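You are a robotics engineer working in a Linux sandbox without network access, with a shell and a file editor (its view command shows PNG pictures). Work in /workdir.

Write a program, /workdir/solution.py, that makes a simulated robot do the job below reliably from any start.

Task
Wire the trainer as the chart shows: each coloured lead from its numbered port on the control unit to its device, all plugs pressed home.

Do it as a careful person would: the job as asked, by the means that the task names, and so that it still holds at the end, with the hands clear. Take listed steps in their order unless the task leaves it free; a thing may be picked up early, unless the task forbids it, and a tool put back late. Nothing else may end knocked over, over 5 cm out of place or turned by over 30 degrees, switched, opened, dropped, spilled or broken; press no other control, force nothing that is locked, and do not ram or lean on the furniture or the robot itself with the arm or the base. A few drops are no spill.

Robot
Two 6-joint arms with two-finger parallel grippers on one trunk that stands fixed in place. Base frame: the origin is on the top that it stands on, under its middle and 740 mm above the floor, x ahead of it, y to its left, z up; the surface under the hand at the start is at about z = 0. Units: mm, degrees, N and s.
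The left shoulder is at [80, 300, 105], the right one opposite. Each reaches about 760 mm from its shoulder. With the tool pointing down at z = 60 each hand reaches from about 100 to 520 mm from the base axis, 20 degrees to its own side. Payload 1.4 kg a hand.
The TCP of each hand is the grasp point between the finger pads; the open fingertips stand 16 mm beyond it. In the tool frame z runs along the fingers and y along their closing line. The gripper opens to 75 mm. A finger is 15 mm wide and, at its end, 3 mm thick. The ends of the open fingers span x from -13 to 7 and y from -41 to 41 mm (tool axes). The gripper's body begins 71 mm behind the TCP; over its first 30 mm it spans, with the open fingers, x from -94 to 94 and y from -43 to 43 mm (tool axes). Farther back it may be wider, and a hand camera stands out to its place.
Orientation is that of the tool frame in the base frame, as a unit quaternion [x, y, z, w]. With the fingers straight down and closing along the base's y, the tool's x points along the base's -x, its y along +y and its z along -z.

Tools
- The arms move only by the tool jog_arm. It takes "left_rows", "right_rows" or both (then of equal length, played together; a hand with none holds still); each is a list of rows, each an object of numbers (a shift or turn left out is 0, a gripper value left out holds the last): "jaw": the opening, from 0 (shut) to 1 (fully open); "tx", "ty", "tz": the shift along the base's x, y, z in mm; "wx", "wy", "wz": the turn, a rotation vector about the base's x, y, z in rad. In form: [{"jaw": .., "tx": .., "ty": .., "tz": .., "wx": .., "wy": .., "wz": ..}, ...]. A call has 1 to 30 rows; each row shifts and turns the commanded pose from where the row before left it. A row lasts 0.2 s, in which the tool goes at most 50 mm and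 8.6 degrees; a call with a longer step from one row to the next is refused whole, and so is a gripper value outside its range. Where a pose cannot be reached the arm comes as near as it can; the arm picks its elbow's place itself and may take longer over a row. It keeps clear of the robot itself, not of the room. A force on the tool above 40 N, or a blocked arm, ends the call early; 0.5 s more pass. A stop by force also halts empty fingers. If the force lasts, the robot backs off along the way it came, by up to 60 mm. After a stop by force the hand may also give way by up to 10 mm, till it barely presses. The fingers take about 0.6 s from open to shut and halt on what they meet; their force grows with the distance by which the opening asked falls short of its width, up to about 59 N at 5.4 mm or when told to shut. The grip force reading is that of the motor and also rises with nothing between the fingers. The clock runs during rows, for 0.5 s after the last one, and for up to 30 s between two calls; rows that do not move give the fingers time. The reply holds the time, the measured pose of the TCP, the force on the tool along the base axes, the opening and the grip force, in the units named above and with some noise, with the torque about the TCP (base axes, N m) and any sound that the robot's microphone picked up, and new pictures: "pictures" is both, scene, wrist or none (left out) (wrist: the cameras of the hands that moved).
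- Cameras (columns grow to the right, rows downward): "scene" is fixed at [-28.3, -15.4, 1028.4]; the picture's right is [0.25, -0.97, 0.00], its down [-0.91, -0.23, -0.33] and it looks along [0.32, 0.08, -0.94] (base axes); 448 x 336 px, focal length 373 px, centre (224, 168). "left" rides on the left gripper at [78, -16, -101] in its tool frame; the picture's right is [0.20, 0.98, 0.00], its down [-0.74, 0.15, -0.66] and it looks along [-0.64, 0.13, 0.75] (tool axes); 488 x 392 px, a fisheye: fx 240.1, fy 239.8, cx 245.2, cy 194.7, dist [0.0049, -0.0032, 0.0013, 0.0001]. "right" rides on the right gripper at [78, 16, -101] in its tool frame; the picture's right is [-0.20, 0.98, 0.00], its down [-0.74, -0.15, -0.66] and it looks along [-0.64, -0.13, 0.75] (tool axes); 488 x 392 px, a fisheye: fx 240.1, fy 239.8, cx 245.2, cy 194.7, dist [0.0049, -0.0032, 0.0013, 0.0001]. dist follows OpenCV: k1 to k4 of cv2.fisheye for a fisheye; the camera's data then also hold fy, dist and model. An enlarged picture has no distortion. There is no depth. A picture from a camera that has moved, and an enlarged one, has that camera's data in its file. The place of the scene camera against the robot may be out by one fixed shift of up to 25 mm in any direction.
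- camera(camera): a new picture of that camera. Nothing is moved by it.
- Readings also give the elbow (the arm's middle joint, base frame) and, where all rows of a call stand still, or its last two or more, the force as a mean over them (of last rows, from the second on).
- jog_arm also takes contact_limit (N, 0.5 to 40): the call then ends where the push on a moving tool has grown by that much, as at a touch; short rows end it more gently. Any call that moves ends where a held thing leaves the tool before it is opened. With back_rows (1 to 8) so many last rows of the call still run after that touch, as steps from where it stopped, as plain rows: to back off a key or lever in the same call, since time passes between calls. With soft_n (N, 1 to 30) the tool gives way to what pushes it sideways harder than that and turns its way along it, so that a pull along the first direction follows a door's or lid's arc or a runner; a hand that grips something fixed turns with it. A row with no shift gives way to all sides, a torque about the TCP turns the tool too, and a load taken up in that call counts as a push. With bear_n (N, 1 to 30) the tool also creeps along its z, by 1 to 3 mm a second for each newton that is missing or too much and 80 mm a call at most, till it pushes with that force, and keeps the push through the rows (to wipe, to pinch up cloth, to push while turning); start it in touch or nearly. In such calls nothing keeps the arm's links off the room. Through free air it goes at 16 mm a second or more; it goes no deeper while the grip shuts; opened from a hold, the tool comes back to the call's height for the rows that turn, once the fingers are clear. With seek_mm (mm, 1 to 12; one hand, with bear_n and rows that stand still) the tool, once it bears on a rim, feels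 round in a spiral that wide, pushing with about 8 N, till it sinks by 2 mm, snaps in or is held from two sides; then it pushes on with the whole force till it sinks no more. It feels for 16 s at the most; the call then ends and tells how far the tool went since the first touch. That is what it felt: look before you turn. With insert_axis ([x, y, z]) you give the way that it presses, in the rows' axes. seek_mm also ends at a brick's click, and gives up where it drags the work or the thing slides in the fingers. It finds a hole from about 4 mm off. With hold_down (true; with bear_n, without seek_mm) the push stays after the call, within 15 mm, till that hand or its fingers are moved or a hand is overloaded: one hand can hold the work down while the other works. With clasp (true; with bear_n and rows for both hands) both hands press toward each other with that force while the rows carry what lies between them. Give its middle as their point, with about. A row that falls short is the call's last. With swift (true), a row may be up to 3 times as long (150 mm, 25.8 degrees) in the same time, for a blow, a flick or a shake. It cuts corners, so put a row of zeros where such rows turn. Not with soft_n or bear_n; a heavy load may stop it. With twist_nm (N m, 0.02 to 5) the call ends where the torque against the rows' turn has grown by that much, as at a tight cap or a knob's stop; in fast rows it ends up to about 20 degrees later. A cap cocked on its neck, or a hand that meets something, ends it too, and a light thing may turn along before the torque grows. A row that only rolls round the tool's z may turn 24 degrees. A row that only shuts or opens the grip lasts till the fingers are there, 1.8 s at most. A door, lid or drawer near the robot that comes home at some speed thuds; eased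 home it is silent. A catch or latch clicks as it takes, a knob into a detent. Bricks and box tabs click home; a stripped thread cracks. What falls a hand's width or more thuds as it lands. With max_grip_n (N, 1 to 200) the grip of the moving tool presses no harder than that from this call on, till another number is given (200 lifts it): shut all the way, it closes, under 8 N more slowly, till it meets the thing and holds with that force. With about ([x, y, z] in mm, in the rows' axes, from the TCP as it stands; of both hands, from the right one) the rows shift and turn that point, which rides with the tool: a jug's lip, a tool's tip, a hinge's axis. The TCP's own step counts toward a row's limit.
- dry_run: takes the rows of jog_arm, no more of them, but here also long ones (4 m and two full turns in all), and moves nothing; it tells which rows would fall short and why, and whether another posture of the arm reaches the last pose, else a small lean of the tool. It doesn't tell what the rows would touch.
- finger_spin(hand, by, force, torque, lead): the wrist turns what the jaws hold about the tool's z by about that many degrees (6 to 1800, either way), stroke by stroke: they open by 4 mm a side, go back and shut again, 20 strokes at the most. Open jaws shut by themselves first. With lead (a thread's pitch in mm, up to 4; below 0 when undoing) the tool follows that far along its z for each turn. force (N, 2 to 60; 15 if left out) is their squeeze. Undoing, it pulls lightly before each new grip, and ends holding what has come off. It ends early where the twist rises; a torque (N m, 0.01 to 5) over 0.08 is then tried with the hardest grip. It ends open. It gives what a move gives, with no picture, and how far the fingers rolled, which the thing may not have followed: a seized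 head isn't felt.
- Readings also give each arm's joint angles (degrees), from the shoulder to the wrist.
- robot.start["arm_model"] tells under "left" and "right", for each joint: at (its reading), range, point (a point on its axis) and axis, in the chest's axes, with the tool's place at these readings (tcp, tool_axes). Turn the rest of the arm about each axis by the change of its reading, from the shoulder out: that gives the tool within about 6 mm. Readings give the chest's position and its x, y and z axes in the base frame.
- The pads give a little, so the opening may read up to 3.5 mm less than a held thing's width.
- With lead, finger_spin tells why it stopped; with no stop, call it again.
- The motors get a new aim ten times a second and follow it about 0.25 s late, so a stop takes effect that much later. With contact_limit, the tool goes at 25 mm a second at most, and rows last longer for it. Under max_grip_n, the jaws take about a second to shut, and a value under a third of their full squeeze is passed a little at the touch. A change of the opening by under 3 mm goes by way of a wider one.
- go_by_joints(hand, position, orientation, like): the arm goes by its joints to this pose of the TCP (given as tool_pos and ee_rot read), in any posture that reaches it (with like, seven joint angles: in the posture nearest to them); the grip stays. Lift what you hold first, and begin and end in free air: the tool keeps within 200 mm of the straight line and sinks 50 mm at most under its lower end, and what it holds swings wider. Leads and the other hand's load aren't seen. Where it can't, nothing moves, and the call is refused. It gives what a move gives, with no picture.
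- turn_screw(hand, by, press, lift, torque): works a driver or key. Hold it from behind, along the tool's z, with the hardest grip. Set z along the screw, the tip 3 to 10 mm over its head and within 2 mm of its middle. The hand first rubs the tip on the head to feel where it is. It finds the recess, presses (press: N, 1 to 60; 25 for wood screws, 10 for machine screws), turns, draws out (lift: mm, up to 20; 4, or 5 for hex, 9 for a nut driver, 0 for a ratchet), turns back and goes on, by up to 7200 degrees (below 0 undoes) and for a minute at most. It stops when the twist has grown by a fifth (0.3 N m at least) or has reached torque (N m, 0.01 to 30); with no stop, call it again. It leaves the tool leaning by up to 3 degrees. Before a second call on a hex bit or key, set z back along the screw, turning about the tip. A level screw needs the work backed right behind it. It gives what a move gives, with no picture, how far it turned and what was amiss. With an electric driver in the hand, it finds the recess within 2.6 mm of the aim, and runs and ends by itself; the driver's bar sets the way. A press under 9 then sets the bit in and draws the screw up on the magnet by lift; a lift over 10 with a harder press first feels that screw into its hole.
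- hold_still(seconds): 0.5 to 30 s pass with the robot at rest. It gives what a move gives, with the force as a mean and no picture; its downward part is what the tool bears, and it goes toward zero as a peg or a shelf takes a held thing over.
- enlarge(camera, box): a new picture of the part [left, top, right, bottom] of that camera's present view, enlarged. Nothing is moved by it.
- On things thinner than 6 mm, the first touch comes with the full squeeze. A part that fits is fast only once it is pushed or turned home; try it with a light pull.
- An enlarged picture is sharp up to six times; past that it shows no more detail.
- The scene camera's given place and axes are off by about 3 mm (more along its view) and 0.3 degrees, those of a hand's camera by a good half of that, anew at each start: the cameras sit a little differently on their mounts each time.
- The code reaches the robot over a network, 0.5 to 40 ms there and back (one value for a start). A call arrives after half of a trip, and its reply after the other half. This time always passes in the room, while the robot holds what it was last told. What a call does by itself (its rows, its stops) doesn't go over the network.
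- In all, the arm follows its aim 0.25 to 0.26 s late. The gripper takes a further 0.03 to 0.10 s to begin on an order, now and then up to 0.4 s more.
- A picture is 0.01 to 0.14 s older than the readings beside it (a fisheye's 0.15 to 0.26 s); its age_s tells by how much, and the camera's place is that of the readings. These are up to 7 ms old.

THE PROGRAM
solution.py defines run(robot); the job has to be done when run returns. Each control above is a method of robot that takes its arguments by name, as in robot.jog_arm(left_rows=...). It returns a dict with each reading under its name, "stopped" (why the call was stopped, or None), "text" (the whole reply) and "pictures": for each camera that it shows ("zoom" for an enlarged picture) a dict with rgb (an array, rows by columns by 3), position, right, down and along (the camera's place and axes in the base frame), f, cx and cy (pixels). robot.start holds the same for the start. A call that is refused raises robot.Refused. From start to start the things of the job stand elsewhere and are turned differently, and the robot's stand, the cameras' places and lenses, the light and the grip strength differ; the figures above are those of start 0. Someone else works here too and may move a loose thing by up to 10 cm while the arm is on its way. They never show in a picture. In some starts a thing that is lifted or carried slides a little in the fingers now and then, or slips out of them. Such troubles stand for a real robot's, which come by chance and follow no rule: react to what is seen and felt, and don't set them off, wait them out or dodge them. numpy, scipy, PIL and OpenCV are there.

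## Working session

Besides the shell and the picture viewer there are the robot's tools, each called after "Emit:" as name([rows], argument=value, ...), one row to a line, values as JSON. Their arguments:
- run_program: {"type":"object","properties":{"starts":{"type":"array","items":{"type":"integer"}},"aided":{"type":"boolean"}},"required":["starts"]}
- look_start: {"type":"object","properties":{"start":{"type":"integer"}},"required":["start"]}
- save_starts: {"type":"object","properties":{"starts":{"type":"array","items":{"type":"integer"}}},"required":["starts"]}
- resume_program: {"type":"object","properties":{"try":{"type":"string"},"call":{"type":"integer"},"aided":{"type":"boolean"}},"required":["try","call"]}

Start 0 reads:
time_s: 0.0
left_tool_pos: [398.6, 294.3, 114.2]
left_ee_rot: [-0.003, 1.0, -0.005, -0.005]
left_wrist_force: [0.0, 0.2, -0.2]
left_moment: [-0.02, -0.02, 0.02]
left_grip_width: 75.1
left_gripper_force: 0.0
left_joint angles: [0.5, 25.3, 0.0, 76.1, 79.1, 89.4, 0.9]
left_elbow: [193.0, 299.1, 344.1]
right_tool_pos: [397.7, -295.0, 122.6]
right_ee_rot: [0.004, 1.0, 0.005, -0.01]
right_wrist_force: [0.1, 1.0, -0.4]
right_moment: [0.03, -0.02, 0.01]
right_grip_width: 75.1
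right_gripper_force: 0.0
right_joint angles: [0.4, 25.8, 0.0, 73.6, 81.7, 89.4, 0.9]
right_elbow: [194.9, -299.0, 343.0]
chest position: [-0.1, -0.0, 105.2]
chest axes: [[1.0, 0.0, 0.0], [0.0, 1.0, 0.0], [0.0, 0.0, 1.0]]
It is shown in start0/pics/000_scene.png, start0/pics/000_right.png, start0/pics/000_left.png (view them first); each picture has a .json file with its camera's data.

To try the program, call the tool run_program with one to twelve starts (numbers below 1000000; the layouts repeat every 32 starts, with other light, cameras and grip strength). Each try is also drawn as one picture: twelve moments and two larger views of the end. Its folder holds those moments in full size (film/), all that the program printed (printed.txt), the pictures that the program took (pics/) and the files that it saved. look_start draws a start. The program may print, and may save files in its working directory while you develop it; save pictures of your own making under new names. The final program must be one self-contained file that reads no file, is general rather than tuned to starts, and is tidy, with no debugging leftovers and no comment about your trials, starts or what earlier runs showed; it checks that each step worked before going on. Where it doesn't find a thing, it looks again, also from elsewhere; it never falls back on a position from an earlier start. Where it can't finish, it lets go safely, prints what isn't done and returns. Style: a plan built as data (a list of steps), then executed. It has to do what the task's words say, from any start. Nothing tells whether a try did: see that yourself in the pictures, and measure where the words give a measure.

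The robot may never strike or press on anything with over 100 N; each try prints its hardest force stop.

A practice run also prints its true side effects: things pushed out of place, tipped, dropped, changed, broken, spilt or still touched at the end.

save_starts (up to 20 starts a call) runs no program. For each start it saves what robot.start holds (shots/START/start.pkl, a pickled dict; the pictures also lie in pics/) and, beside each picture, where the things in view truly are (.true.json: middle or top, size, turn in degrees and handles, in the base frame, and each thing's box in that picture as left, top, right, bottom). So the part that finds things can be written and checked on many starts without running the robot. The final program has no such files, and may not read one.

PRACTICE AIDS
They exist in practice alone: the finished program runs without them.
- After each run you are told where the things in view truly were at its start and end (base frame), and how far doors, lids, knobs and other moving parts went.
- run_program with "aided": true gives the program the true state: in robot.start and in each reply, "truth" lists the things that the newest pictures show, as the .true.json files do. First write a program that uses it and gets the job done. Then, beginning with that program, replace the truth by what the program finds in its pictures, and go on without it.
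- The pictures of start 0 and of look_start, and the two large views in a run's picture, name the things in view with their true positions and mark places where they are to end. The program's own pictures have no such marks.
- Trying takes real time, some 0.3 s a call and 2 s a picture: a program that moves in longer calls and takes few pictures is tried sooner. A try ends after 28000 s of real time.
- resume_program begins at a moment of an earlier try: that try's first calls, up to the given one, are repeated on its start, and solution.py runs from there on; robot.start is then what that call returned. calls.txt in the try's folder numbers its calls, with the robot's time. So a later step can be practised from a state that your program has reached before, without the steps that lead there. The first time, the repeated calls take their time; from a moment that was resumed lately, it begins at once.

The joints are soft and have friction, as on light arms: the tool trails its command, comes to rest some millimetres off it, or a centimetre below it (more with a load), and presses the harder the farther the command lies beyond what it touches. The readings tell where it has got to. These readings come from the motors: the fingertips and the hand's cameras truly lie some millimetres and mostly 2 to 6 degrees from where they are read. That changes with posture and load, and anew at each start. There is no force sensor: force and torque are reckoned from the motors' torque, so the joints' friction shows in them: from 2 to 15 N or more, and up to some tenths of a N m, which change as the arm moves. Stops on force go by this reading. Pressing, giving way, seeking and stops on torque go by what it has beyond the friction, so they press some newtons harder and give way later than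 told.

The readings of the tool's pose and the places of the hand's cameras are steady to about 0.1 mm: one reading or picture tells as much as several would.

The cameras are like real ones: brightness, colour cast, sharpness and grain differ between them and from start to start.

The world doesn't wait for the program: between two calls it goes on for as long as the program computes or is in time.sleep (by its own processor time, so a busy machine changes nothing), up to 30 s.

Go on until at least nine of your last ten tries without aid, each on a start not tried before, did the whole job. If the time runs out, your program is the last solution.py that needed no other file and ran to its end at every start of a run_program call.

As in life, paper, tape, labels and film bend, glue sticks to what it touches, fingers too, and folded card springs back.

```bash
cd /workdir; ls -laR . | head -50; cat start0/pics/*.json; nproc; free -g; python3 -c "import cv2, scipy, numpy, PIL; print(cv2.__version__, scipy.__version__, numpy.__version__, PIL.__version__)"; python3 --version; pip list 2>/dev/null
```

```text
.:
total 16
drwxr-xr-x  4 agent agent 4096 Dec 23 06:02 .
drwxr-xr-x 22 root  root  4096 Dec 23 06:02 ..
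drwxr-xr-x  2 agent agent 4096 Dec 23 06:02 pics
drwxr-xr-x  3 agent agent 4096 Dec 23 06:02 start0

./pics:
total 8
drwxr-xr-x 2 agent agent 4096 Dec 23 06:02 .
drwxr-xr-x 4 agent agent 4096 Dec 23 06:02 ..

./start0:
total 12
drwxr-xr-x 3 agent agent 4096 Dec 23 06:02 .
drwxr-xr-x 4 agent agent 4096 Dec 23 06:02 ..
drwxr-xr-x 2 agent agent 4096 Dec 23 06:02 pics

./start0/pics:
total 736
drwxr-xr-x 2 agent agent   4096 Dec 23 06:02 .
drwxr-xr-x 3 agent agent   4096 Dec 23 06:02 ..
-rw-r--r-- 1 agent agent    272 Jan  1  1970 000_left.json
-rw-r--r-- 1 agent agent 261820 Jan  1  1970 000_left.png
-rw-r--r-- 1 agent agent    273 Jan  1  1970 000_right.json
-rw-r--r-- 1 agent agent 253693 Jan  1  1970 000_right.png
-rw-r--r-- 1 agent agent    195 Jan  1  1970 000_scene.json
-rw-r--r-- 1 agent agent 217036 Jan  1  1970 000_scene.png
{"position": [323.5, 278.6, 216.5], "right": [-0.2082, 0.9781, -0.0082], "down": [0.7437, 0.1637, 0.6482], "along": [0.6353, 0.1289, -0.7615], "f": 240.1, "cx": 245.2, "cy": 194.7, "fy": 239.8, "dist": [0.0049, -0.0032, 0.0013, 0.0001], "model": "fisheye", "age_s": 0.213}{"position": [321.9, -279.5, 224.2], "right": [0.2114, 0.9774, 0.0062], "down": [0.7499, -0.1663, 0.6403], "along": [0.6269, -0.1307, -0.7681], "f": 240.1, "cx": 245.2, "cy": 194.7, "fy": 239.8, "dist": [0.0049, -0.0032, 0.0013, 0.0001], "model": "fisheye", "age_s": 0.162}{"position": [-28.3, -15.4, 1028.4], "right": [0.2471, -0.969, 0.0], "down": [-0.9134, -0.2329, -0.3339], "along": [0.3235, 0.0825, -0.9426], "f": 372.9, "cx": 224.0, "cy": 168.0, "age_s": 0.065}2
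               total        used        free      shared  buff/cache   available
Mem:               3           0           3           0           0           3
Swap:              0           0           0
4.12.0 1.16.1 2.3.5 12.3.0
Python 3.13.15
```

View /workdir/start0/pics/000_scene.png

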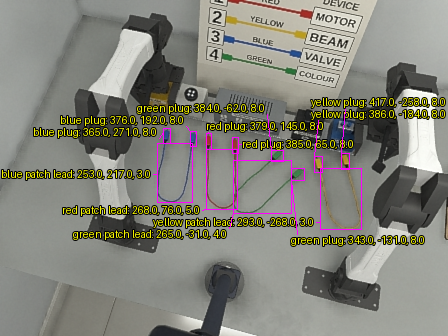

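View /workdir/start0/pics/000_right.png

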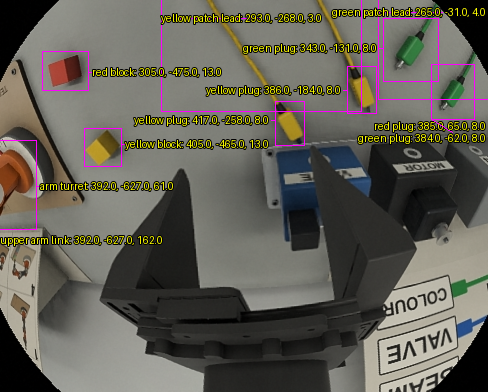

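View /workdir/start0/pics/000_left.png

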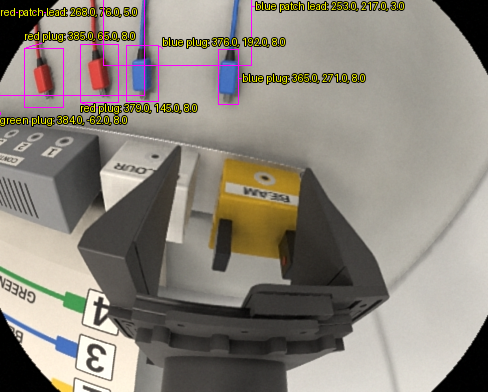

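Emit:
save_starts(starts=[0,1,2,3,4,5,6,7,8,9,10,11,12,13,14,15])

```text
shots/0: start.pkl, pics/000_scene.true.json, pics/000_right.true.json, pics/000_left.true.json
shots/1: start.pkl, pics/000_scene.true.json, pics/000_right.true.json, pics/000_left.true.json
shots/2: start.pkl, pics/000_scene.true.json, pics/000_right.true.json, pics/000_left.true.json
shots/3: start.pkl, pics/000_scene.true.json, pics/000_right.true.json, pics/000_left.true.json
shots/4: start.pkl, pics/000_scene.true.json, pics/000_right.true.json, pics/000_left.true.json
shots/5: start.pkl, pics/000_scene.true.json, pics/000_right.true.json, pics/000_left.true.json
shots/6: start.pkl, pics/000_scene.true.json, pics/000_right.true.json, pics/000_left.true.json
shots/7: start.pkl, pics/000_scene.true.json, pics/000_right.true.json, pics/000_left.true.json
shots/8: start.pkl, pics/000_scene.true.json, pics/000_right.true.json, pics/000_left.true.json
shots/9: start.pkl, pics/000_scene.true.json, pics/000_right.true.json, pics/000_left.true.json
shots/10: start.pkl, pics/000_scene.true.json, pics/000_right.true.json, pics/000_left.true.json
shots/11: start.pkl, pics/000_scene.true.json, pics/000_right.true.json, pics/000_left.true.json
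shots/12: start.pkl, pics/000_scene.true.json, pics/000_right.true.json, pics/000_left.true.json
shots/13: start.pkl, pics/000_scene.true.json, pics/000_right.true.json, pics/000_left.true.json
shots/14: start.pkl, pics/000_scene.true.json, pics/000_right.true.json, pics/000_left.true.json
shots/15: start.pkl, pics/000_scene.true.json, pics/000_right.true.json, pics/000_left.true.json
```

Emit:
look_start(start=1)

```text
time_s: 0.0
left_tool_pos: [397.4, 294.5, 115.0]
left_ee_rot: [-0.004, 1.0, -0.007, -0.005]
left_wrist_force: [-0.4, -0.1, 0.4]
left_moment: [0.0, -0.04, 0.03]
left_grip_width: 75.0
left_gripper_force: 0.0
left_joint angles: [0.5, 25.1, 0.0, 76.2, 79.3, 89.2, 0.8]
left_elbow: [192.3, 298.9, 343.9]
right_tool_pos: [397.7, -294.2, 122.1]
right_ee_rot: [0.004, 1.0, 0.006, -0.011]
right_wrist_force: [-0.2, -0.1, -0.3]
right_moment: [0.0, 0.01, -0.02]
right_grip_width: 75.0
right_gripper_force: 0.2
right_joint angles: [0.5, 25.9, 0.0, 73.6, 81.7, 89.3, 0.9]
right_elbow: [194.8, -298.9, 342.9]
chest position: [-0.1, 0.0, 105.0]
chest axes: [[1.0, 0.0, 0.0], [0.0, 1.0, 0.0], [0.0, 0.0, 1.0]]
pictures: runs/002_start1/pics/000_scene.png, runs/002_start1/pics/000_right.png, runs/002_start1/pics/000_left.png
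```

```bash
cd /workdir; ls -R shots/0; cat shots/0/pics/000_scene.true.json; echo; cat shots/0/pics/000_right.true.json; echo; python3 -c "
import pickle
d=pickle.load(open('shots/0/start.pkl','rb'))
for k,v in d.items():
    if k=='pictures':
        for c,p in v.items(): print(c,{a:(b if a!='rgb' else b.shape) for a,b in p.items()})
    else: print(k,repr(v))
"
```

```text
shots/0:
pics
start.pkl

shots/0/pics:
000_left.json
000_left.png
000_left.true.json
000_right.json
000_right.png
000_right.true.json
000_scene.json
000_scene.png
000_scene.true.json
{"time_s": 0.0, "things": [{"name": "red patch lead", "centre": [268.0, 76.0, 5.0], "corners": [[201.0, 87.0, 5.0], [210.0, 29.0, 8.0], [363.0, 60.0, 8.0], [357.0, 139.0, 8.0]], "top_z": 9.0, "box": [206, 149, 237, 209]}, {"name": "red plug", "centre": [379.0, 145.0, 8.0], "size": [15.0, 15.0, 50.0], "yaw": -76.0, "tilt": 90, "foot_top_z": [0.0, 15.0], "box": [206, 133, 211, 149]}, {"name": "red plug", "centre": [385.0, 65.0, 8.0], "size": [15.0, 15.0, 50.0], "yaw": -76.0, "tilt": 90, "foot_top_z": [0.0, 15.0], "box": [232, 137, 238, 153]}, {"name": "yellow patch lead", "centre": [293.0, -268.0, 3.0], "corners": [[225.0, -267.0, 2.0], [239.0, -322.0, 2.0], [396.0, -267.0, 8.0], [366.0, -193.0, 8.0]], "top_z": 8.0, "box": [320, 168, 361, 229]}, {"name": "yellow plug", "centre": [386.0, -184.0, 8.0], "size": [15.0, 15.0, 50.0], "yaw": -67.0, "tilt": 90, "foot_top_z": [0.0, 15.0], "box": [314, 156, 322, 172]}, {"name": "yellow plug", "centre": [417.0, -258.0, 8.0], "size": [15.0, 15.0, 50.0], "yaw": -66.0, "tilt": 90, "foot_top_z": [0.0, 15.0], "box": [341, 153, 349, 169]}, {"name": "blue patch lead", "centre": [253.0, 217.0, 3.0], "corners": [[181.0, 235.0, 2.0], [184.0, 183.0, 2.0], [353.0, 189.0, 8.0], [343.0, 268.0,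 8.0]], "top_z": 8.0, "box": [157, 143, 192, 202]}, {"name": "blue plug", "centre": [365.0, 271.0, 8.0], "size": [15.0, 15.0, 50.0], "yaw": -83.0, "tilt": 90, "foot_top_z": [0.0, 15.0], "box": [163, 128, 170, 143]}, {"name": "blue plug", "centre": [376.0, 192.0, 8.0], "size": [15.0, 15.0, 50.0], "yaw": -83.0, "tilt": 90, "foot_top_z": [0.0, 15.0], "box": [190, 131, 196, 146]}, {"name": "green patch lead", "centre": [265.0, -31.0, 4.0], "corners": [[194.0, -7.0, 2.0], [324.0, -117.0, 8.0], [365.0, -50.0, 8.0], [221.0, 29.0, 5.0]], "top_z": 8.0, "box": [233, 160, 291, 213]}, {"name": "green plug", "centre": [384.0, -62.0, 8.0], "size": [15.0, 15.0, 50.0], "yaw": -123.0, "tilt": 90, "foot_top_z": [0.0, 15.0], "box": [271, 150, 283, 161]}, {"name": "green plug", "centre": [343.0, -131.0, 8.0], "size": [15.0, 15.0, 50.0], "yaw": -126.0, "tilt": 90, "foot_top_z": [0.0, 15.0], "box": [291, 168, 304, 180]}, {"name": "yellow block", "centre": [405.0, -465.0, 13.0], "size": [25.0, 25.0, 25.0], "yaw": -69.0, "tilt": 0, "foot_top_z": [0.0, 25.0]}, {"name": "red block", "centre": [305.0, -475.0, 13.0], "size": [25.0, 25.0, 25.0], "yaw": -99.0, "tilt": 0, "foot_top_z": [0.0, 25.0]}, {"name": "upper arm link", "centre": [392.0, -627.0, 162.0], "moves": "turns", "axis": [0.5, -0.87, 0.0], "pivot": [391.0, -625.0, 100.0], "now": 0.0, "shut_open": [0.0, 90.0]}, {"name": "arm turret", "centre": [392.0, -627.0, 61.0], "moves": "turns", "axis": [0.0, 0.0, 1.0], "pivot": [391.0, -625.0, 40.0], "now": -0.0, "shut_open": [-30.0, 90.0]}]}
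{"time_s": 0.0, "things": [{"name": "red patch lead", "centre": [268.0, 76.0, 5.0], "corners": [[201.0, 87.0, 5.0], [210.0, 29.0, 8.0], [363.0, 60.0, 8.0], [357.0, 139.0, 8.0]], "top_z": 9.0}, {"name": "red plug", "centre": [379.0, 145.0, 8.0], "size": [15.0, 15.0, 50.0], "yaw": -76.0, "tilt": 90, "foot_top_z": [0.0, 15.0]}, {"name": "red plug", "centre": [385.0, 65.0, 8.0], "size": [15.0, 15.0, 50.0], "yaw": -76.0, "tilt": 90, "foot_top_z": [0.0, 15.0], "box": [497, 87, 512, 121]}, {"name": "yellow patch lead", "centre": [293.0, -268.0, 3.0], "corners": [[225.0, -267.0, 2.0], [239.0, -322.0, 2.0], [396.0, -267.0, 8.0], [366.0, -193.0, 8.0]], "top_z": 8.0, "box": [161, -71, 361, 111]}, {"name": "yellow plug", "centre": [386.0, -184.0, 8.0], "size": [15.0, 15.0, 50.0], "yaw": -67.0, "tilt": 90, "foot_top_z": [0.0, 15.0], "box": [347, 66, 376, 113]}, {"name": "yellow plug", "centre": [417.0, -258.0, 8.0], "size": [15.0, 15.0, 50.0], "yaw": -66.0, "tilt": 90, "foot_top_z": [0.0, 15.0], "box": [275, 101, 304, 145]}, {"name": "blue patch lead", "centre": [253.0, 217.0, 3.0], "corners": [[181.0, 235.0, 2.0], [184.0, 183.0, 2.0], [353.0, 189.0, 8.0], [343.0, 268.0, 8.0]], "top_z": 8.0}, {"name": "blue plug", "centre": [365.0, 271.0, 8.0], "size": [15.0, 15.0, 50.0], "yaw": -83.0, "tilt": 90, "foot_top_z": [0.0, 15.0]}, {"name": "blue plug", "centre": [376.0, 192.0, 8.0], "size": [15.0, 15.0, 50.0], "yaw": -83.0, "tilt": 90, "foot_top_z": [0.0, 15.0]}, {"name": "green patch lead", "centre": [265.0, -31.0, 4.0], "corners": [[194.0, -7.0, 2.0], [324.0, -117.0, 8.0], [365.0, -50.0, 8.0], [221.0, 29.0, 5.0]], "top_z": 8.0, "box": [378, -57, 507, 99]}, {"name": "green plug", "centre": [384.0, -62.0, 8.0], "size": [15.0, 15.0, 50.0], "yaw": -123.0, "tilt": 90, "foot_top_z": [0.0, 15.0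], "box": [431, 64, 474, 119]}, {"name": "green plug", "centre": [343.0, -131.0, 8.0], "size": [15.0, 15.0, 50.0], "yaw": -126.0, "tilt": 90, "foot_top_z": [0.0, 15.0], "box": [383, 18, 438, 81]}, {"name": "yellow block", "centre": [405.0, -465.0, 13.0], "size": [25.0, 25.0, 25.0], "yaw": -69.0, "tilt": 0, "foot_top_z": [0.0, 25.0], "box": [84, 128, 121, 166]}, {"name": "red block", "centre": [305.0, -475.0, 13.0], "size": [25.0, 25.0, 25.0], "yaw": -99.0, "tilt": 0, "foot_top_z": [0.0, 25.0], "box": [42, 51, 88, 90]}, {"name": "upper arm link", "centre": [392.0, -627.0, 162.0], "moves": "turns", "axis": [0.5, -0.87, 0.0], "pivot": [391.0, -625.0, 100.0], "now": 0.0, "shut_open": [0.0, 90.0], "box": [-28, 188, -6, 241]}, {"name": "arm turret", "centre": [392.0, -627.0, 61.0], "moves": "turns", "axis": [0.0, 0.0, 1.0], "pivot": [391.0, -625.0, 40.0], "now": -0.0, "shut_open": [-30.0, 90.0], "box": [-26, 140, 36, 229]}]}
stopped None
text 'time_s: 0.0\nleft_tool_pos: [398.6, 294.3, 114.2]\nleft_ee_rot: [-0.003, 1.0, -0.005, -0.005]\nleft_wrist_force: [0.0, 0.2, -0.2]\nleft_moment: [-0.02, -0.02, 0.02]\nleft_grip_width: 75.1\nleft_gripper_force: 0.0\nleft_joint angles: [0.5, 25.3, 0.0, 76.1, 79.1, 89.4, 0.9]\nleft_elbow: [193.0, 299.1, 344.1]\nright_tool_pos: [397.7, -295.0, 122.6]\nright_ee_rot: [0.004, 1.0, 0.005, -0.01]\nright_wrist_force: [0.1, 1.0, -0.4]\nright_moment: [0.03, -0.02, 0.01]\nright_grip_width: 75.1\nright_gripper_force: 0.0\nright_joint angles: [0.4, 25.8, 0.0, 73.6, 81.7, 89.4, 0.9]\nright_elbow: [194.9, -299.0, 343.0]\nchest position: [-0.1, -0.0, 105.2]\nchest axes: [[1.0, 0.0, 0.0], [0.0, 1.0, 0.0], [0.0, 0.0, 1.0]]'
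time_s 0.0
left_tool_pos [398.6, 294.3, 114.2]
left_ee_rot [-0.003, 1.0, -0.005, -0.005]
left_wrist_force [0.0, 0.2, -0.2]
left_moment [-0.02, -0.02, 0.02]
left_grip_width 75.1
left_gripper_force 0.0
left_joint angles [0.5, 25.3, 0.0, 76.1, 79.1, 89.4, 0.9]
left_elbow [193.0, 299.1, 344.1]
right_tool_pos [397.7, -295.0, 122.6]
right_ee_rot [0.004, 1.0, 0.005, -0.01]
right_wrist_force [0.1, 1.0, -0.4]
right_moment [0.03, -0.02, 0.01]
right_grip_width 75.1
right_gripper_force 0.0
right_joint angles [0.4, 25.8, 0.0, 73.6, 81.7, 89.4, 0.9]
right_elbow [194.9, -299.0, 343.0]
chest position [-0.1, -0.0, 105.2]
chest axes [[1.0, 0.0, 0.0], [0.0, 1.0, 0.0], [0.0, 0.0, 1.0]]
scene {'position': array([ -28.3,  -15.4, 1028.4]), 'right': array([ 0.2471, -0.969 ,  0.    ]), 'down': array([-0.9134, -0.2329, -0.3339]), 'along': array([ 0.3235,  0.0825, -0.9426]), 'f': 372.9, 'cx': 224.0, 'cy': 168.0, 'age_s': 0.065, 'rgb': (336, 448, 3)}
right {'position': array([ 321.9, -279.5,  224.2]), 'right': array([0.2114, 0.9774, 0.0062]), 'down': array([ 0.7499, -0.1663,  0.6403]), 'along': array([ 0.6269, -0.1307, -0.7681]), 'f': 240.1, 'cx': 245.2, 'cy': 194.7, 'fy': 239.8, 'dist': array([ 0.0049, -0.0032,  0.0013,  0.0001]), 'model': 'fisheye', 'age_s': 0.162, 'rgb': (392, 488, 3)}
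left {'position': array([323.5, 278.6, 216.5]), 'right': array([-0.2082,  0.9781, -0.0082]), 'down': array([0.7437, 0.1637, 0.6482]), 'along': array([ 0.6353,  0.1289, -0.7615]), 'f': 240.1, 'cx': 245.2, 'cy': 194.7, 'fy': 239.8, 'dist': array([ 0.0049, -0.0032,  0.0013,  0.0001]), 'model': 'fisheye', 'age_s': 0.213, 'rgb': (392, 488, 3)}
arm_model {'left': {'at': [0.54, 25.29, 0.0, 76.14, 79.13, 89.39, 0.87], 'range': [[-148.0, 173.0], [-88.0, 118.0], [0.0, 0.0], [2.0, 175.0], [-88.0, 88.0], [2.0, 178.0], [-118.0, 118.0]], 'point': [[60.0, 300.0, -40.9], [80.0, 299.8, 0.0], [80.0, 299.8, 0.0], [192.8, 298.7, 238.7], [444.8, 296.3, 249.0], [483.6, 296.0, 174.7], [443.7, 296.0, 139.7]], 'axis': [[0.0, 0.0, -1.0], [0.0095, 1.0, 0.0], [0.0, 0.0, 0.0], [0.0095, 1.0, 0.0], [0.0095, 1.0, 0.0], [0.9999, -0.0095, -0.0095], [0.0096, 0.0106, 0.9999]], 'slides': [False, False, False, False, False, False, False], 'tcp': [398.5, 294.3, 9.2], 'tool_axes': [[-0.9999, -0.0056, 0.0097], [-0.0057, 0.9999, -0.0105], [-0.0096, -0.0106, -0.9999]]}, 'right': {'at': [0.45, 25.83, 0.0, 73.59, 81.72, 89.4, 0.9], 'range': [[-148.0, 173.0], [-88.0, 118.0], [0.0, 0.0], [2.0, 175.0], [-88.0, 88.0], [2.0, 178.0], [-118.0, 118.0]], 'point': [[60.0, -300.0, -40.9], [80.0, -299.8, 0.0], [80.0, -299.8, 0.0], [195.0, -298.9, 237.7], [446.5, -296.9, 256.8], [484.5, -296.7, 182.0], [444.3, -296.6, 147.5]], 'axis': [[0.0, 0.0, 1.0], [-0.0078, 1.0, 0.0], [0.0, 0.0, 0.0], [-0.0078, 1.0, 0.0], [-0.0078, 1.0, 0.0], [-0.9998, -0.0078, 0.0199], [-0.02, 0.0103, -0.9997]], 'slides': [False, False, False, False, False, False, False], 'tcp': [397.7, -294.9, 17.4], 'tool_axes': [[-0.9998, 0.0079, 0.0201], [0.0081, 0.9999, 0.0101], [-0.02, 0.0103, -0.9997]]}}
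```

Emit:
save_starts(starts=[16,17,18,19,20,21,22,23,24,25,26,27,28,29,30,31])

```text
shots/16: start.pkl, pics/000_scene.true.json, pics/000_right.true.json, pics/000_left.true.json
shots/17: start.pkl, pics/000_scene.true.json, pics/000_right.true.json, pics/000_left.true.json
shots/18: start.pkl, pics/000_scene.true.json, pics/000_right.true.json, pics/000_left.true.json
shots/19: start.pkl, pics/000_scene.true.json, pics/000_right.true.json, pics/000_left.true.json
shots/20: start.pkl, pics/000_scene.true.json, pics/000_right.true.json, pics/000_left.true.json
shots/21: start.pkl, pics/000_scene.true.json, pics/000_right.true.json, pics/000_left.true.json
shots/22: start.pkl, pics/000_scene.true.json, pics/000_right.true.json, pics/000_left.true.json
shots/23: start.pkl, pics/000_scene.true.json, pics/000_right.true.json, pics/000_left.true.json
shots/24: start.pkl, pics/000_scene.true.json, pics/000_right.true.json, pics/000_left.true.json
shots/25: start.pkl, pics/000_scene.true.json, pics/000_right.true.json, pics/000_left.true.json
shots/26: start.pkl, pics/000_scene.true.json, pics/000_right.true.json, pics/000_left.true.json
shots/27: start.pkl, pics/000_scene.true.json, pics/000_right.true.json, pics/000_left.true.json
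shots/28: start.pkl, pics/000_scene.true.json, pics/000_right.true.json, pics/000_left.true.json
shots/29: start.pkl, pics/000_scene.true.json, pics/000_right.true.json, pics/000_left.true.json
shots/30: start.pkl, pics/000_scene.true.json, pics/000_right.true.json, pics/000_left.true.json
shots/31: start.pkl, pics/000_scene.true.json, pics/000_right.true.json, pics/000_left.true.json
```

```bash
cd /workdir; mkdir -p view tools; cat > tools/mont.py <<'EOF'
import sys, cv2, numpy as np
def mont(ims, cols, scale=1.0, labels=None):
    ims=[cv2.resize(i,None,fx=scale,fy=scale,interpolation=cv2.INTER_CUBIC if scale>1 else cv2.INTER_AREA) for i in ims]
    h=max(i.shape[0] for i in ims); w=max(i.shape[1] for i in ims)
    rows=(len(ims)+cols-1)//cols
    o=np.zeros((rows*h,cols*w,3),np.uint8)
    for k,i in enumerate(ims):
        if i.ndim==2: i=cv2.cvtColor(i,cv2.COLOR_GRAY2BGR)
        r,c=divmod(k,cols); o[r*h:r*h+i.shape[0],c*w:c*w+i.shape[1]]=i
        if labels: cv2.putText(o,str(labels[k]),(c*w+4,r*h+16),0,0.5,(0,0,255),1,cv2.LINE_AA)
    return o
if __name__=='__main__':
    out,cols,scale=sys.argv[1],int(sys.argv[2]),float(sys.argv[3])
    fs=sys.argv[4:]
    cv2.imwrite(out,mont([cv2.imread(f) for f in fs],cols,scale,[f.split('/')[-1][:-4] if 'shots' not in f else f.split('/')[1] for f in fs]))
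EOF
python3 tools/mont.py view/s0.png 1 3 shots/0/pics/000_scene.png
python3 tools/mont.py view/a.png 4 1 $(for i in 0 1 2 3 4 5 6 7 8 9 10 11 12 13 14 15; do echo shots/$i/pics/000_scene.png; done)
python3 tools/mont.py view/b.png 4 1 $(for i in $(seq 16 31); do echo shots/$i/pics/000_scene.png; done)
```

```text
(no output)
```

View /workdir/view/s0.png

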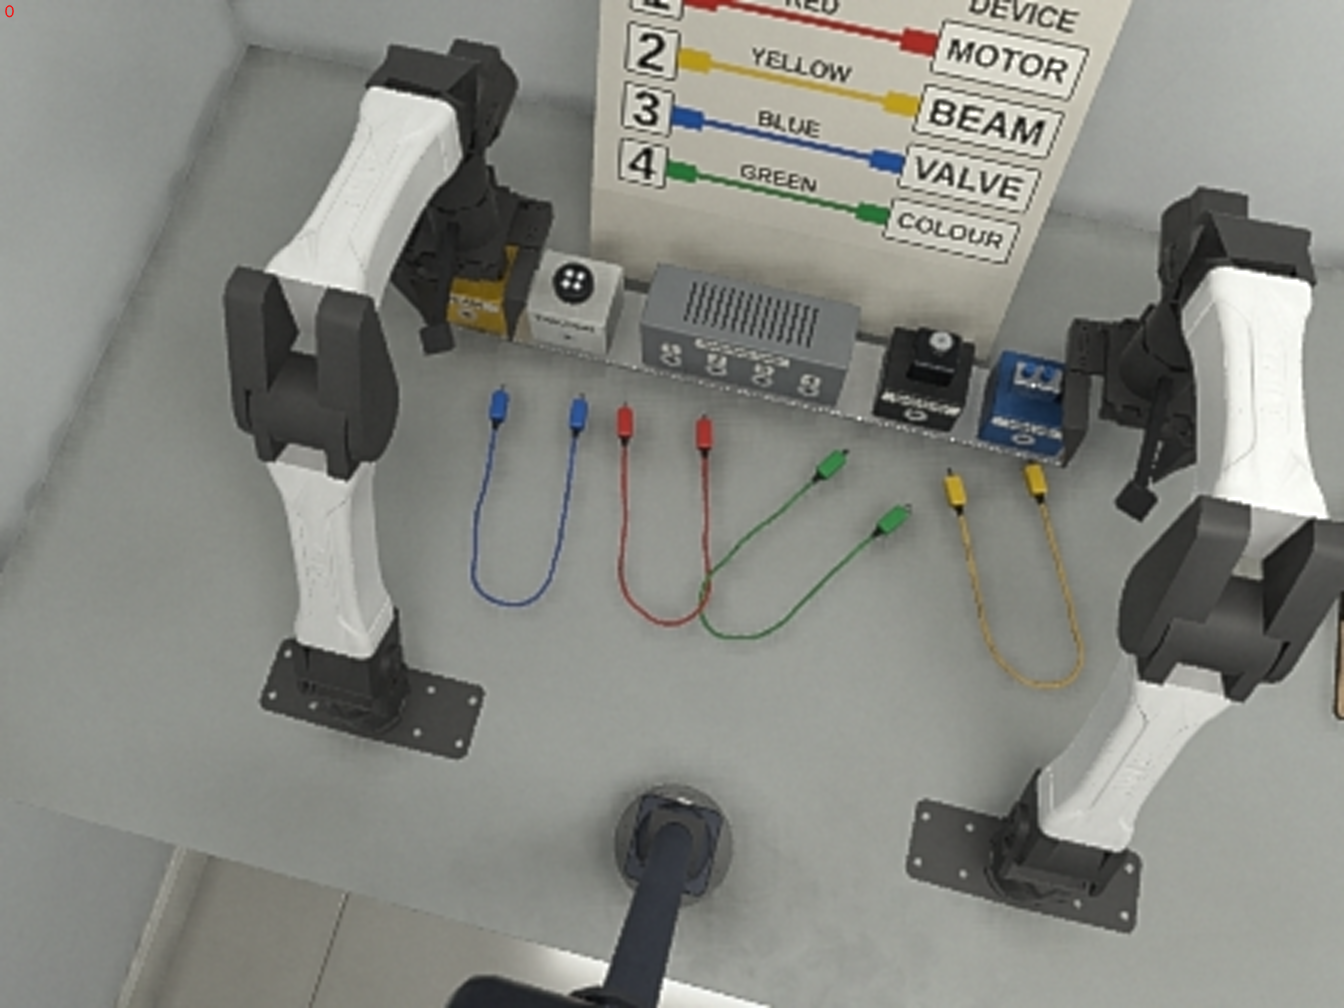

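View /workdir/view/a.png

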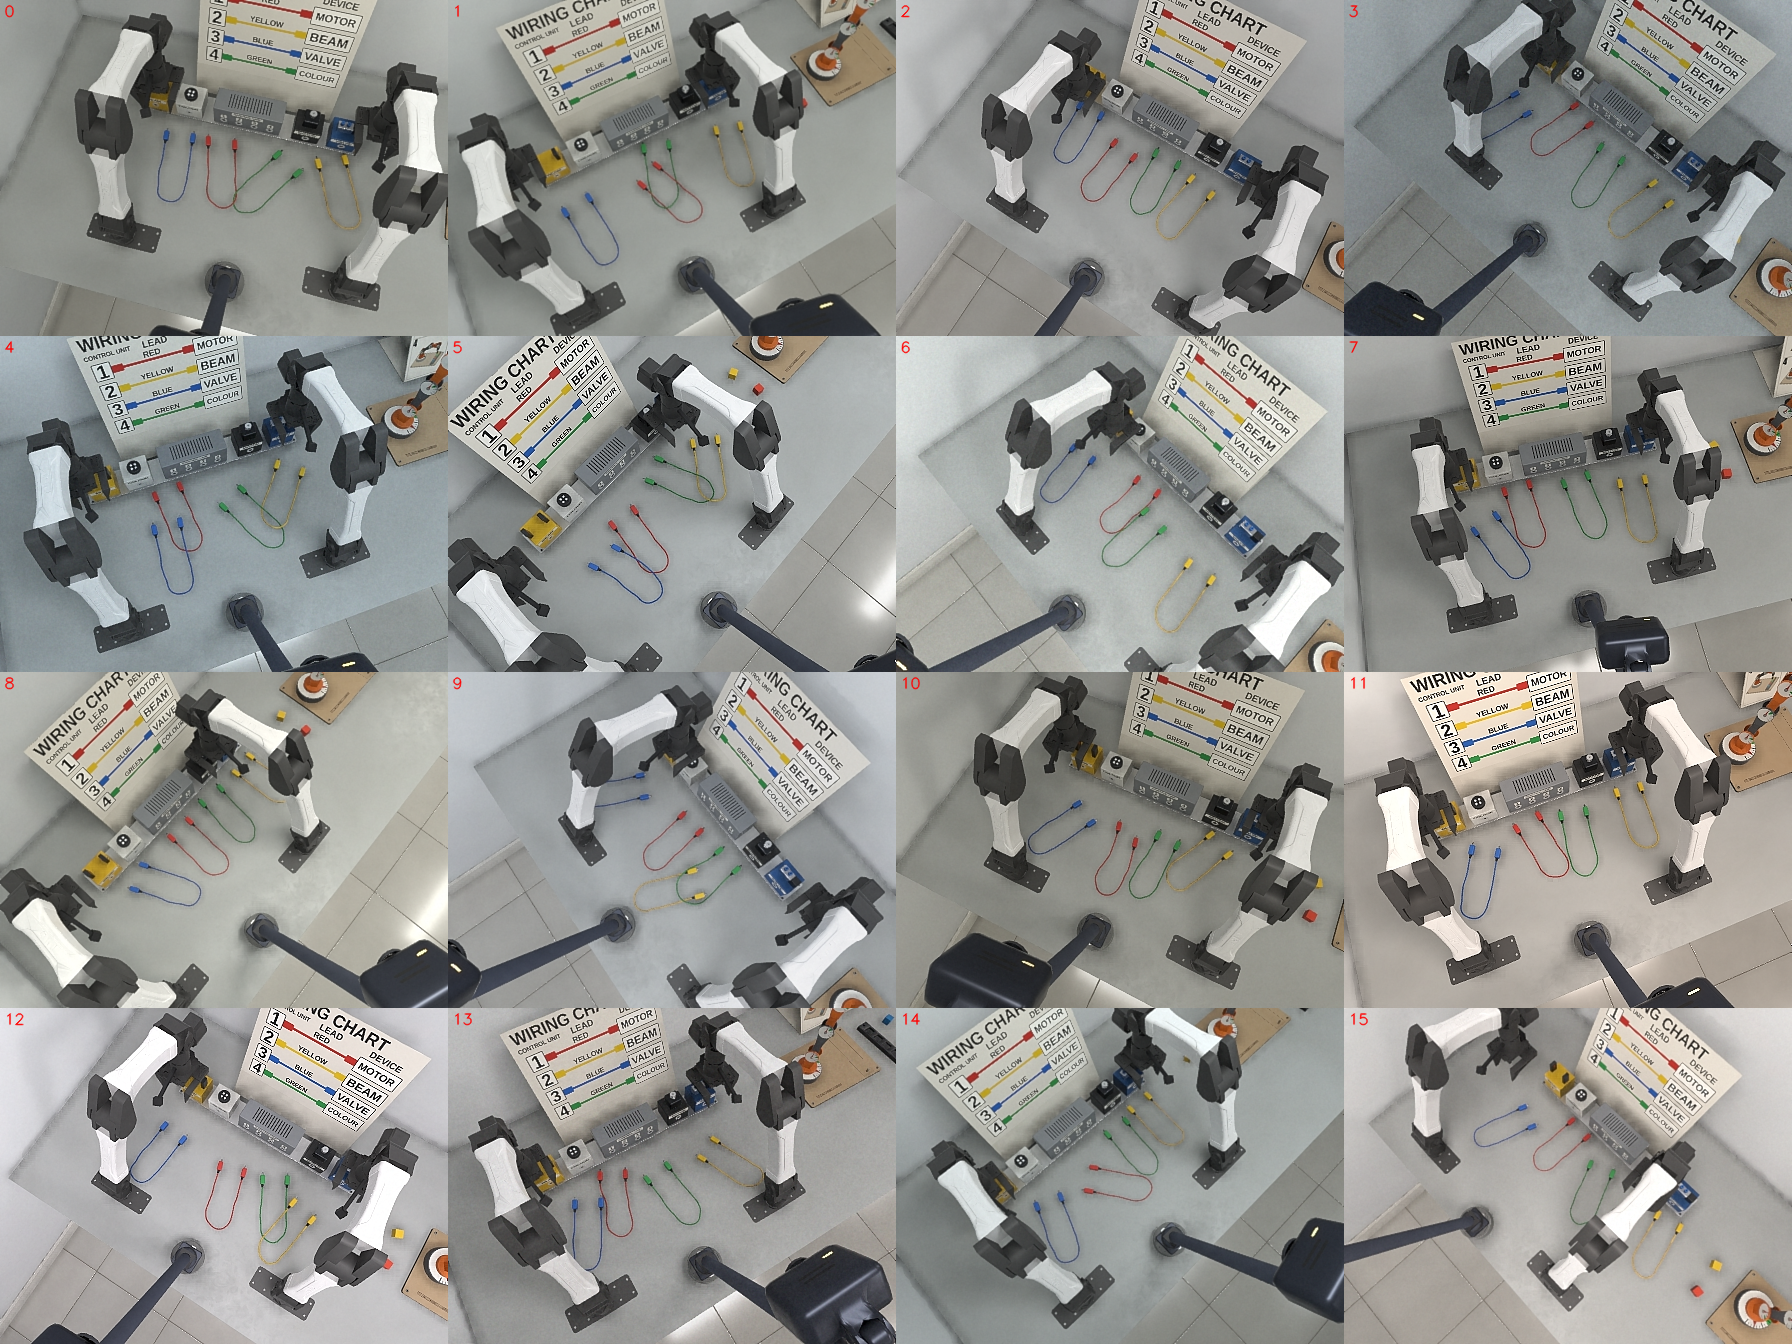

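View /workdir/view/b.png

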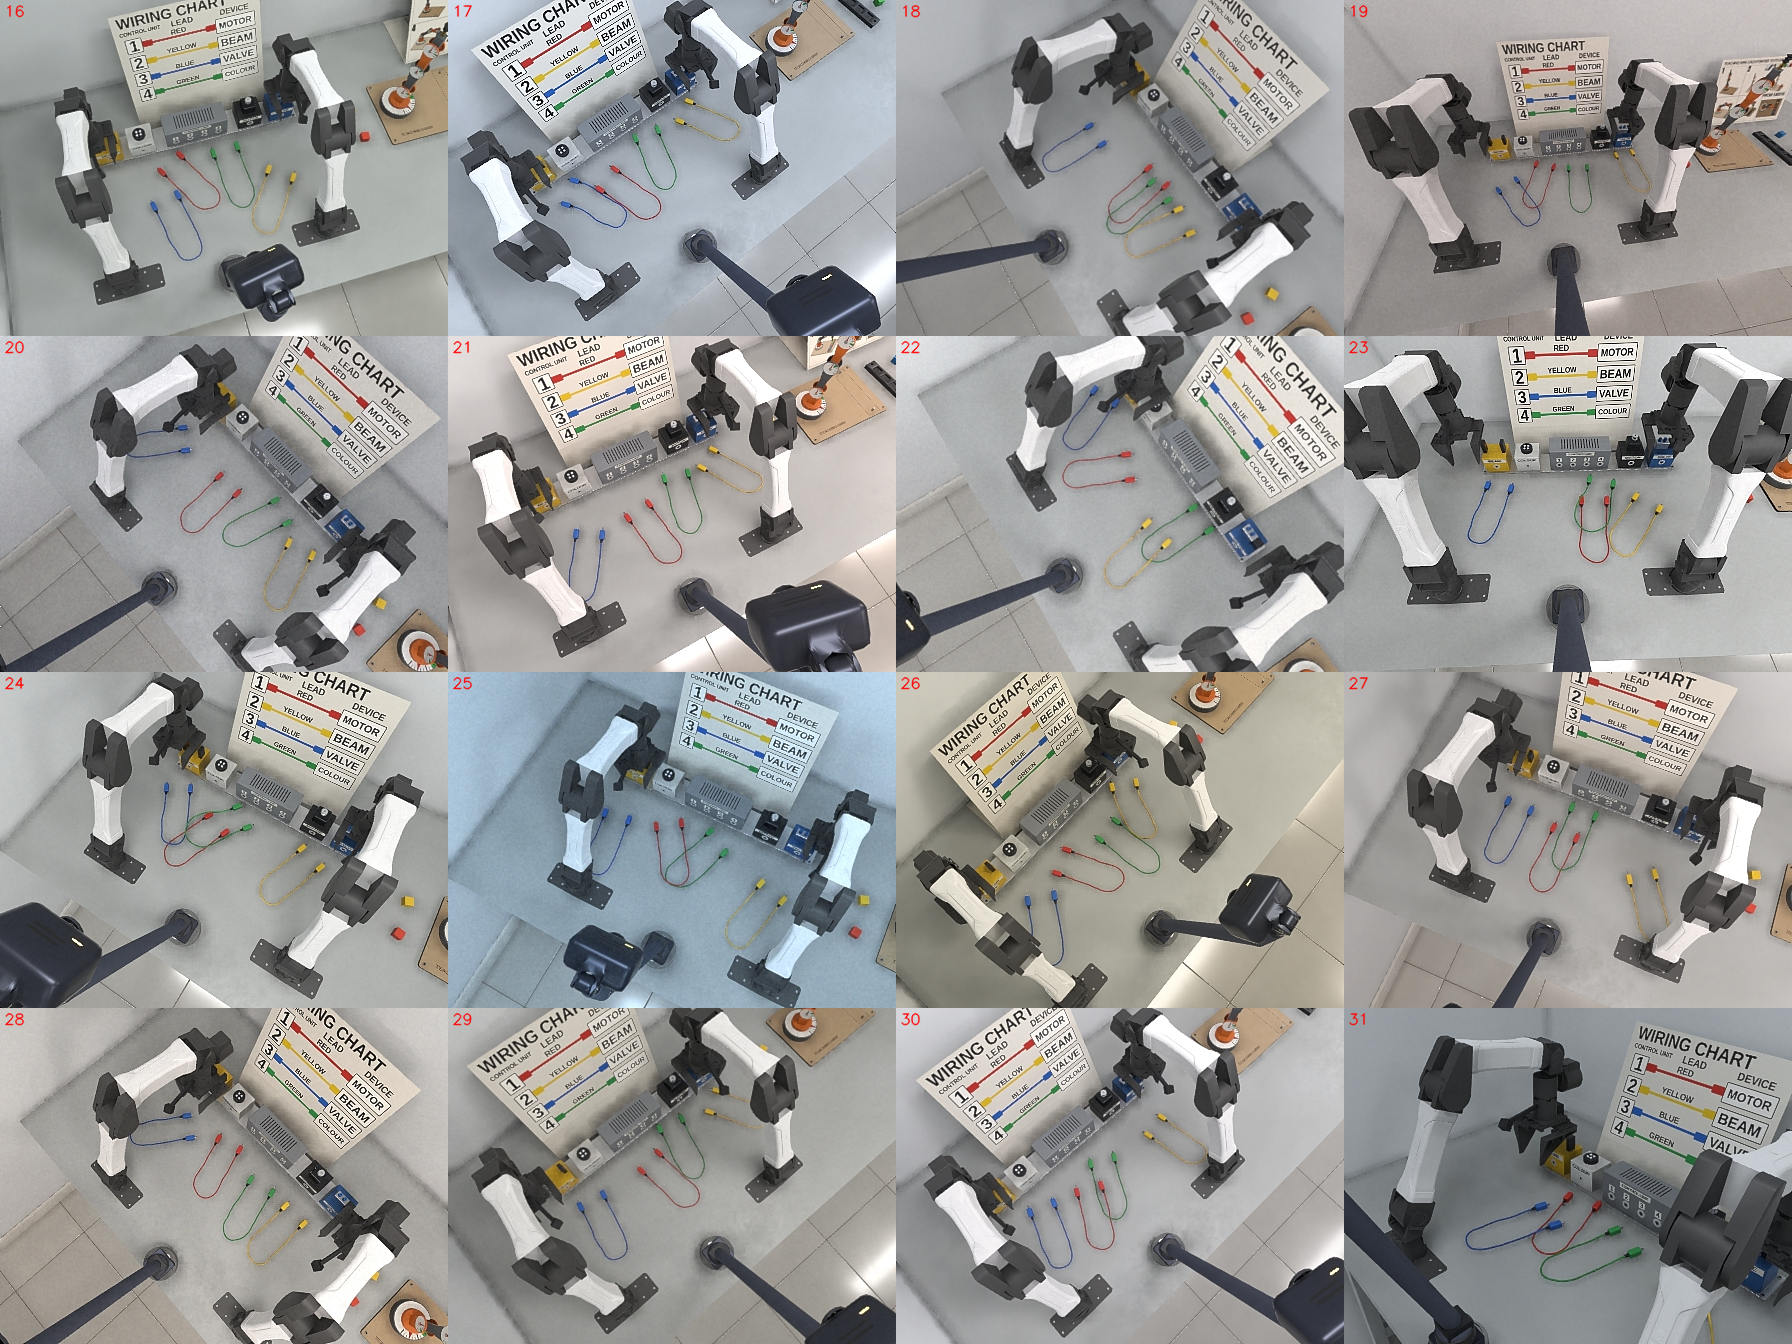

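```bash
cd /workdir; python3 - <<'EOF'
import json,pickle,numpy as np
for s in range(32):
    th={}
    for c in ['scene','left','right']:
        d=json.load(open(f'shots/{s}/pics/000_{c}.true.json'))
        for t in d['things']:
            th[(t['name'],tuple(t['centre']))]=t
    st=pickle.load(open(f'shots/{s}/start.pkl','rb'))
    out=[]
    for (n,c),t in th.items():
        if 'plug' in n: out.append(f"{n[0]}({c[0]:.0f},{c[1]:.0f},{c[2]:.0f} {t['yaw']+90:.0f})")
    print(s,' '.join(out))
    if s<2 or s in (15,19,23,31): print('   ',st['left_tool_pos'],st['right_tool_pos'],st['pictures']['scene']['position'],st['pictures']['scene']['f'],st['pictures']['left']['f'],st['pictures']['left']['rgb'].shape,set(n for n,c in th))
EOF
python3 tools/mont.py view/a.png 4 1 $(for i in 0 1 2 3 4 5 6 7; do echo shots/$i/pics/000_left.png shots/$i/pics/000_right.png; done)
```

```text
0 r(379,145,8 14) r(385,65,8 14) y(386,-184,8 23) y(417,-258,8 24) b(365,271,8 7) b(376,192,8 7) g(384,-62,8 -33) g(343,-131,8 -36)
    [398.6, 294.3, 114.2] [397.7, -295.0, 122.6] [ -28.3  -15.4 1028.4] 372.9 240.1 (392, 488, 3) {'yellow plug', 'green patch lead', 'upper arm link', 'red patch lead', 'arm turret', 'red plug', 'blue plug', 'yellow patch lead', 'blue patch lead', 'green plug', 'red block', 'yellow block'}
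1 r(306,13,8 18) r(339,-56,8 21) y(356,-278,8 -17) y(333,-355,8 -17) b(337,250,8 6) b(345,171,8 6) g(410,-45,8 -18) g(385,-121,8 -19)
    [397.4, 294.5, 115.0] [397.7, -294.2, 122.1] [ -34.    84.8 1025.8] 350.4 240.1 (392, 488, 3) {'yellow plug', 'green patch lead', 'upper arm link', 'red patch lead', 'red plug', 'blue plug', 'yellow patch lead', 'blue patch lead', 'green plug', 'wiring chart', 'red block', 'yellow block'}
2 r(397,152,8 -7) r(388,73,8 -7) y(422,-118,8 -10) y(408,-197,8 -10) b(450,319,8 3) b(455,239,8 3) g(437,19,8 2) g(440,-61,8 2)
3 r(415,177,8 -14) r(396,99,8 -14) y(378,-175,8 -13) y(359,-253,8 -13) b(318,353,8 -18) b(293,277,8 -18) g(361,24,8 7) g(371,-56,8 7)
4 r(401,139,8 6) r(409,59,8 6) y(382,-248,8 -38) y(333,-311,8 -38) b(302,170,8 -3) b(299,92,8 -6) g(304,-45,8 26) g(339,-116,8 26)
5 r(392,27,8 -10) r(376,-51,8 -13) y(388,-334,8 -37) y(338,-397,8 -41) b(347,153,8 17) b(336,68,8 14) g(404,-149,8 19) g(433,-224,8 17)
6 r(427,169,8 12) r(443,91,8 12) y(355,-132,8 10) y(368,-210,8 10) b(349,399,8 13) b(366,321,8 13) g(371,74,8 -1) g(370,-6,8 -1)
7 r(409,166,8 5) r(415,86,8 5) y(351,-191,8 -4) y(346,-270,8 -4) b(303,278,8 25) b(336,205,8 25) g(392,-20,8 7) g(402,-99,8 7)
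8 r(397,-37,8 -3) r(392,-117,8 -3) y(386,-345,8 3) y(390,-425,8 3) b(372,158,8 23) b(403,84,8 23) g(400,-190,8 -8) g(389,-270,8 -8)
9 r(361,165,8 8) r(372,85,8 8) y(276,-1,8 -21) y(247,-75,8 -21) b(333,363,8 -25) b(300,290,8 -25) g(383,-1,8 3) g(388,-80,8 4)
10 r(316,83,8 13) r(290,14,8 12) y(412,-183,8 -27) y(376,-254,8 -27) b(327,236,8 -29) b(289,166,8 -29) g(341,-38,8 -2) g(337,-105,8 -3)
11 r(388,92,8 12) r(404,13,8 12) y(389,-244,8 -5) y(382,-324,8 -5) b(373,240,8 -28) b(335,169,8 -28) g(379,-50,8 -9) g(366,-129,8 -9)
12 r(295,70,8 16) r(317,-7,8 16) y(317,-190,8 -8) y(300,-268,8 -10) b(312,301,8 -6) b(304,222,8 -6) g(330,-70,8 29) g(370,-139,8 27)
13 r(401,135,8 -26) r(366,63,8 -26) y(288,-175,8 25) y(322,-248,8 25) b(356,244,8 -27) b(320,172,8 -27) g(312,12,8 7) g(321,-67,8 7)
14 r(285,76,8 36) r(332,11,8 36) y(398,-221,8 -2) y(396,-301,8 -2) b(359,229,8 -21) b(331,154,8 -21) g(385,-100,8 -5) g(378,-179,8 -5)
15 r(462,47,8 -2) r(460,-33,8 -2) y(441,-382,8 14) y(461,-459,8 14) b(375,202,8 -18) b(350,126,8 -18) g(401,-110,8 22) g(432,-184,8 22)
    [397.4, 294.6, 114.1] [397.9, -295.3, 121.6] [ 150.9 -250.9 1069.1] 325.9 240.1 (392, 488, 3) {'yellow plug', 'green patch lead', 'red patch lead', 'red plug', 'blue plug', 'yellow patch lead', 'blue patch lead', 'green plug', 'wiring chart', 'red block', 'yellow block'}
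16 r(368,132,8 30) r(407,62,8 30) y(283,-191,8 -35) y(237,-256,8 -35) b(264,181,8 12) b(280,102,8 12) g(385,-40,8 3) g(389,-120,8 3)
17 r(329,147,8 19) r(355,71,8 19) y(364,-198,8 30) y(404,-268,8 30) b(353,261,8 38) b(402,198,8 38) g(403,-43,8 -14) g(384,-120,8 -14)
18 r(386,42,8 8) r(398,-37,8 8) y(384,-120,8 -11) y(370,-199,8 -10) b(309,276,8 0) b(309,196,8 0) g(367,-2,8 9) g(375,-79,8 -4)
19 r(397,75,8 -20) r(371,0,8 -23) y(398,-290,8 6) y(406,-370,8 6) b(285,225,8 31) b(326,156,8 31) g(356,-64,8 -5) g(349,-144,8 -5)
    [397.6, 294.2, 114.2] [397.6, -295.3, 121.8] [-73.4 -12.4 615.3] 171.9 240.1 (392, 488, 3) {'yellow plug', 'green patch lead', 'upper arm link', 'red patch lead', 'red plug', 'blue plug', 'yellow patch lead', 'blue patch lead', 'green plug', 'wiring chart', 'red block', 'yellow block'}
20 r(362,143,8 3) r(367,63,8 3) y(379,-158,8 20) y(406,-233,8 20) b(384,349,8 -34) b(339,282,8 -34) g(440,-34,8 -15) g(419,-111,8 -15)
21 r(305,70,8 9) r(317,-9,8 9) y(352,-219,8 32) y(394,-287,8 32) b(331,232,8 -30) b(291,163,8 -30) g(374,-92,8 -13) g(356,-170,8 -13)
22 r(340,210,8 -25) r(307,137,8 -25) y(276,1,8 12) y(291,-78,8 12) b(371,442,8 24) b(404,369,8 24) g(415,-34,8 0) g(415,-114,8 0)
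23 r(314,-53,8 -3) r(311,-133,8 -8) y(322,-227,8 -38) y(274,-290,8 -37) b(385,254,8 -12) b(369,175,8 -12) g(398,-86,8 -16) g(377,-163,8 -16)
    [398.2, 293.7, 114.1] [398.4, -295.0, 121.9] [-76.5  -2.9 611.2] 226.4 240.1 (392, 488, 3) {'yellow plug', 'green patch lead', 'upper arm link', 'red patch lead', 'red plug', 'blue plug', 'yellow patch lead', 'blue patch lead', 'green plug', 'wiring chart', 'red block', 'yellow block'}
24 r(336,130,8 -22) r(312,54,8 -20) y(392,-177,8 -19) y(366,-252,8 -19) b(348,304,8 29) b(387,234,8 28) g(411,69,8 -35) g(365,3,8 -35)
25 r(333,187,8 35) r(380,122,8 34) y(314,-177,8 -13) y(296,-255,8 -13) b(300,354,8 9) b(312,275,8 9) g(395,31,8 -20) g(352,-39,8 -15)
26 r(345,73,8 21) r(374,-1,8 21) y(409,-255,8 -37) y(361,-319,8 -37) b(353,192,8 -37) b(305,128,8 -37) g(320,-93,8 1) g(322,-173,8 1)
27 r(318,106,8 -4) r(313,26,8 -4) y(253,-170,8 34) y(297,-236,8 34) b(345,275,8 -2) b(343,195,8 -2) g(402,78,8 0) g(401,-2,8 0)
28 r(400,178,8 19) r(425,103,8 19) y(405,-132,8 2) y(408,-212,8 2) b(377,311,8 -34) b(333,244,8 -34) g(383,4,8 15) g(404,-73,8 15)
29 r(343,14,8 7) r(354,-65,8 7) y(354,-283,8 31) y(395,-351,8 31) b(376,233,8 -12) b(360,154,8 -12) g(414,-119,8 -13) g(395,-197,8 -13)
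30 r(325,84,8 -27) r(288,11,8 -23) y(309,-221,8 11) y(324,-299,8 11) b(378,235,8 -20) b(350,160,8 -20) g(366,-12,8 -30) g(331,-84,8 -29)
31 r(440,209,8 19) r(466,133,8 19) y(368,-145,8 39) y(419,-207,8 39) b(366,226,8 -16) b(344,149,8 -16) g(429,43,8 -15) g(409,-34,8 -15)
    [398.2, 294.8, 115.2] [397.2, -295.0, 122.7] [-201.5 -482.9  691.6] 461.6 240.1 (392, 488, 3) {'yellow plug', 'green patch lead', 'upper arm link', 'red patch lead', 'arm turret', 'red plug', 'blue plug', 'yellow patch lead', 'blue patch lead', 'green plug', 'red block', 'yellow block'}
```

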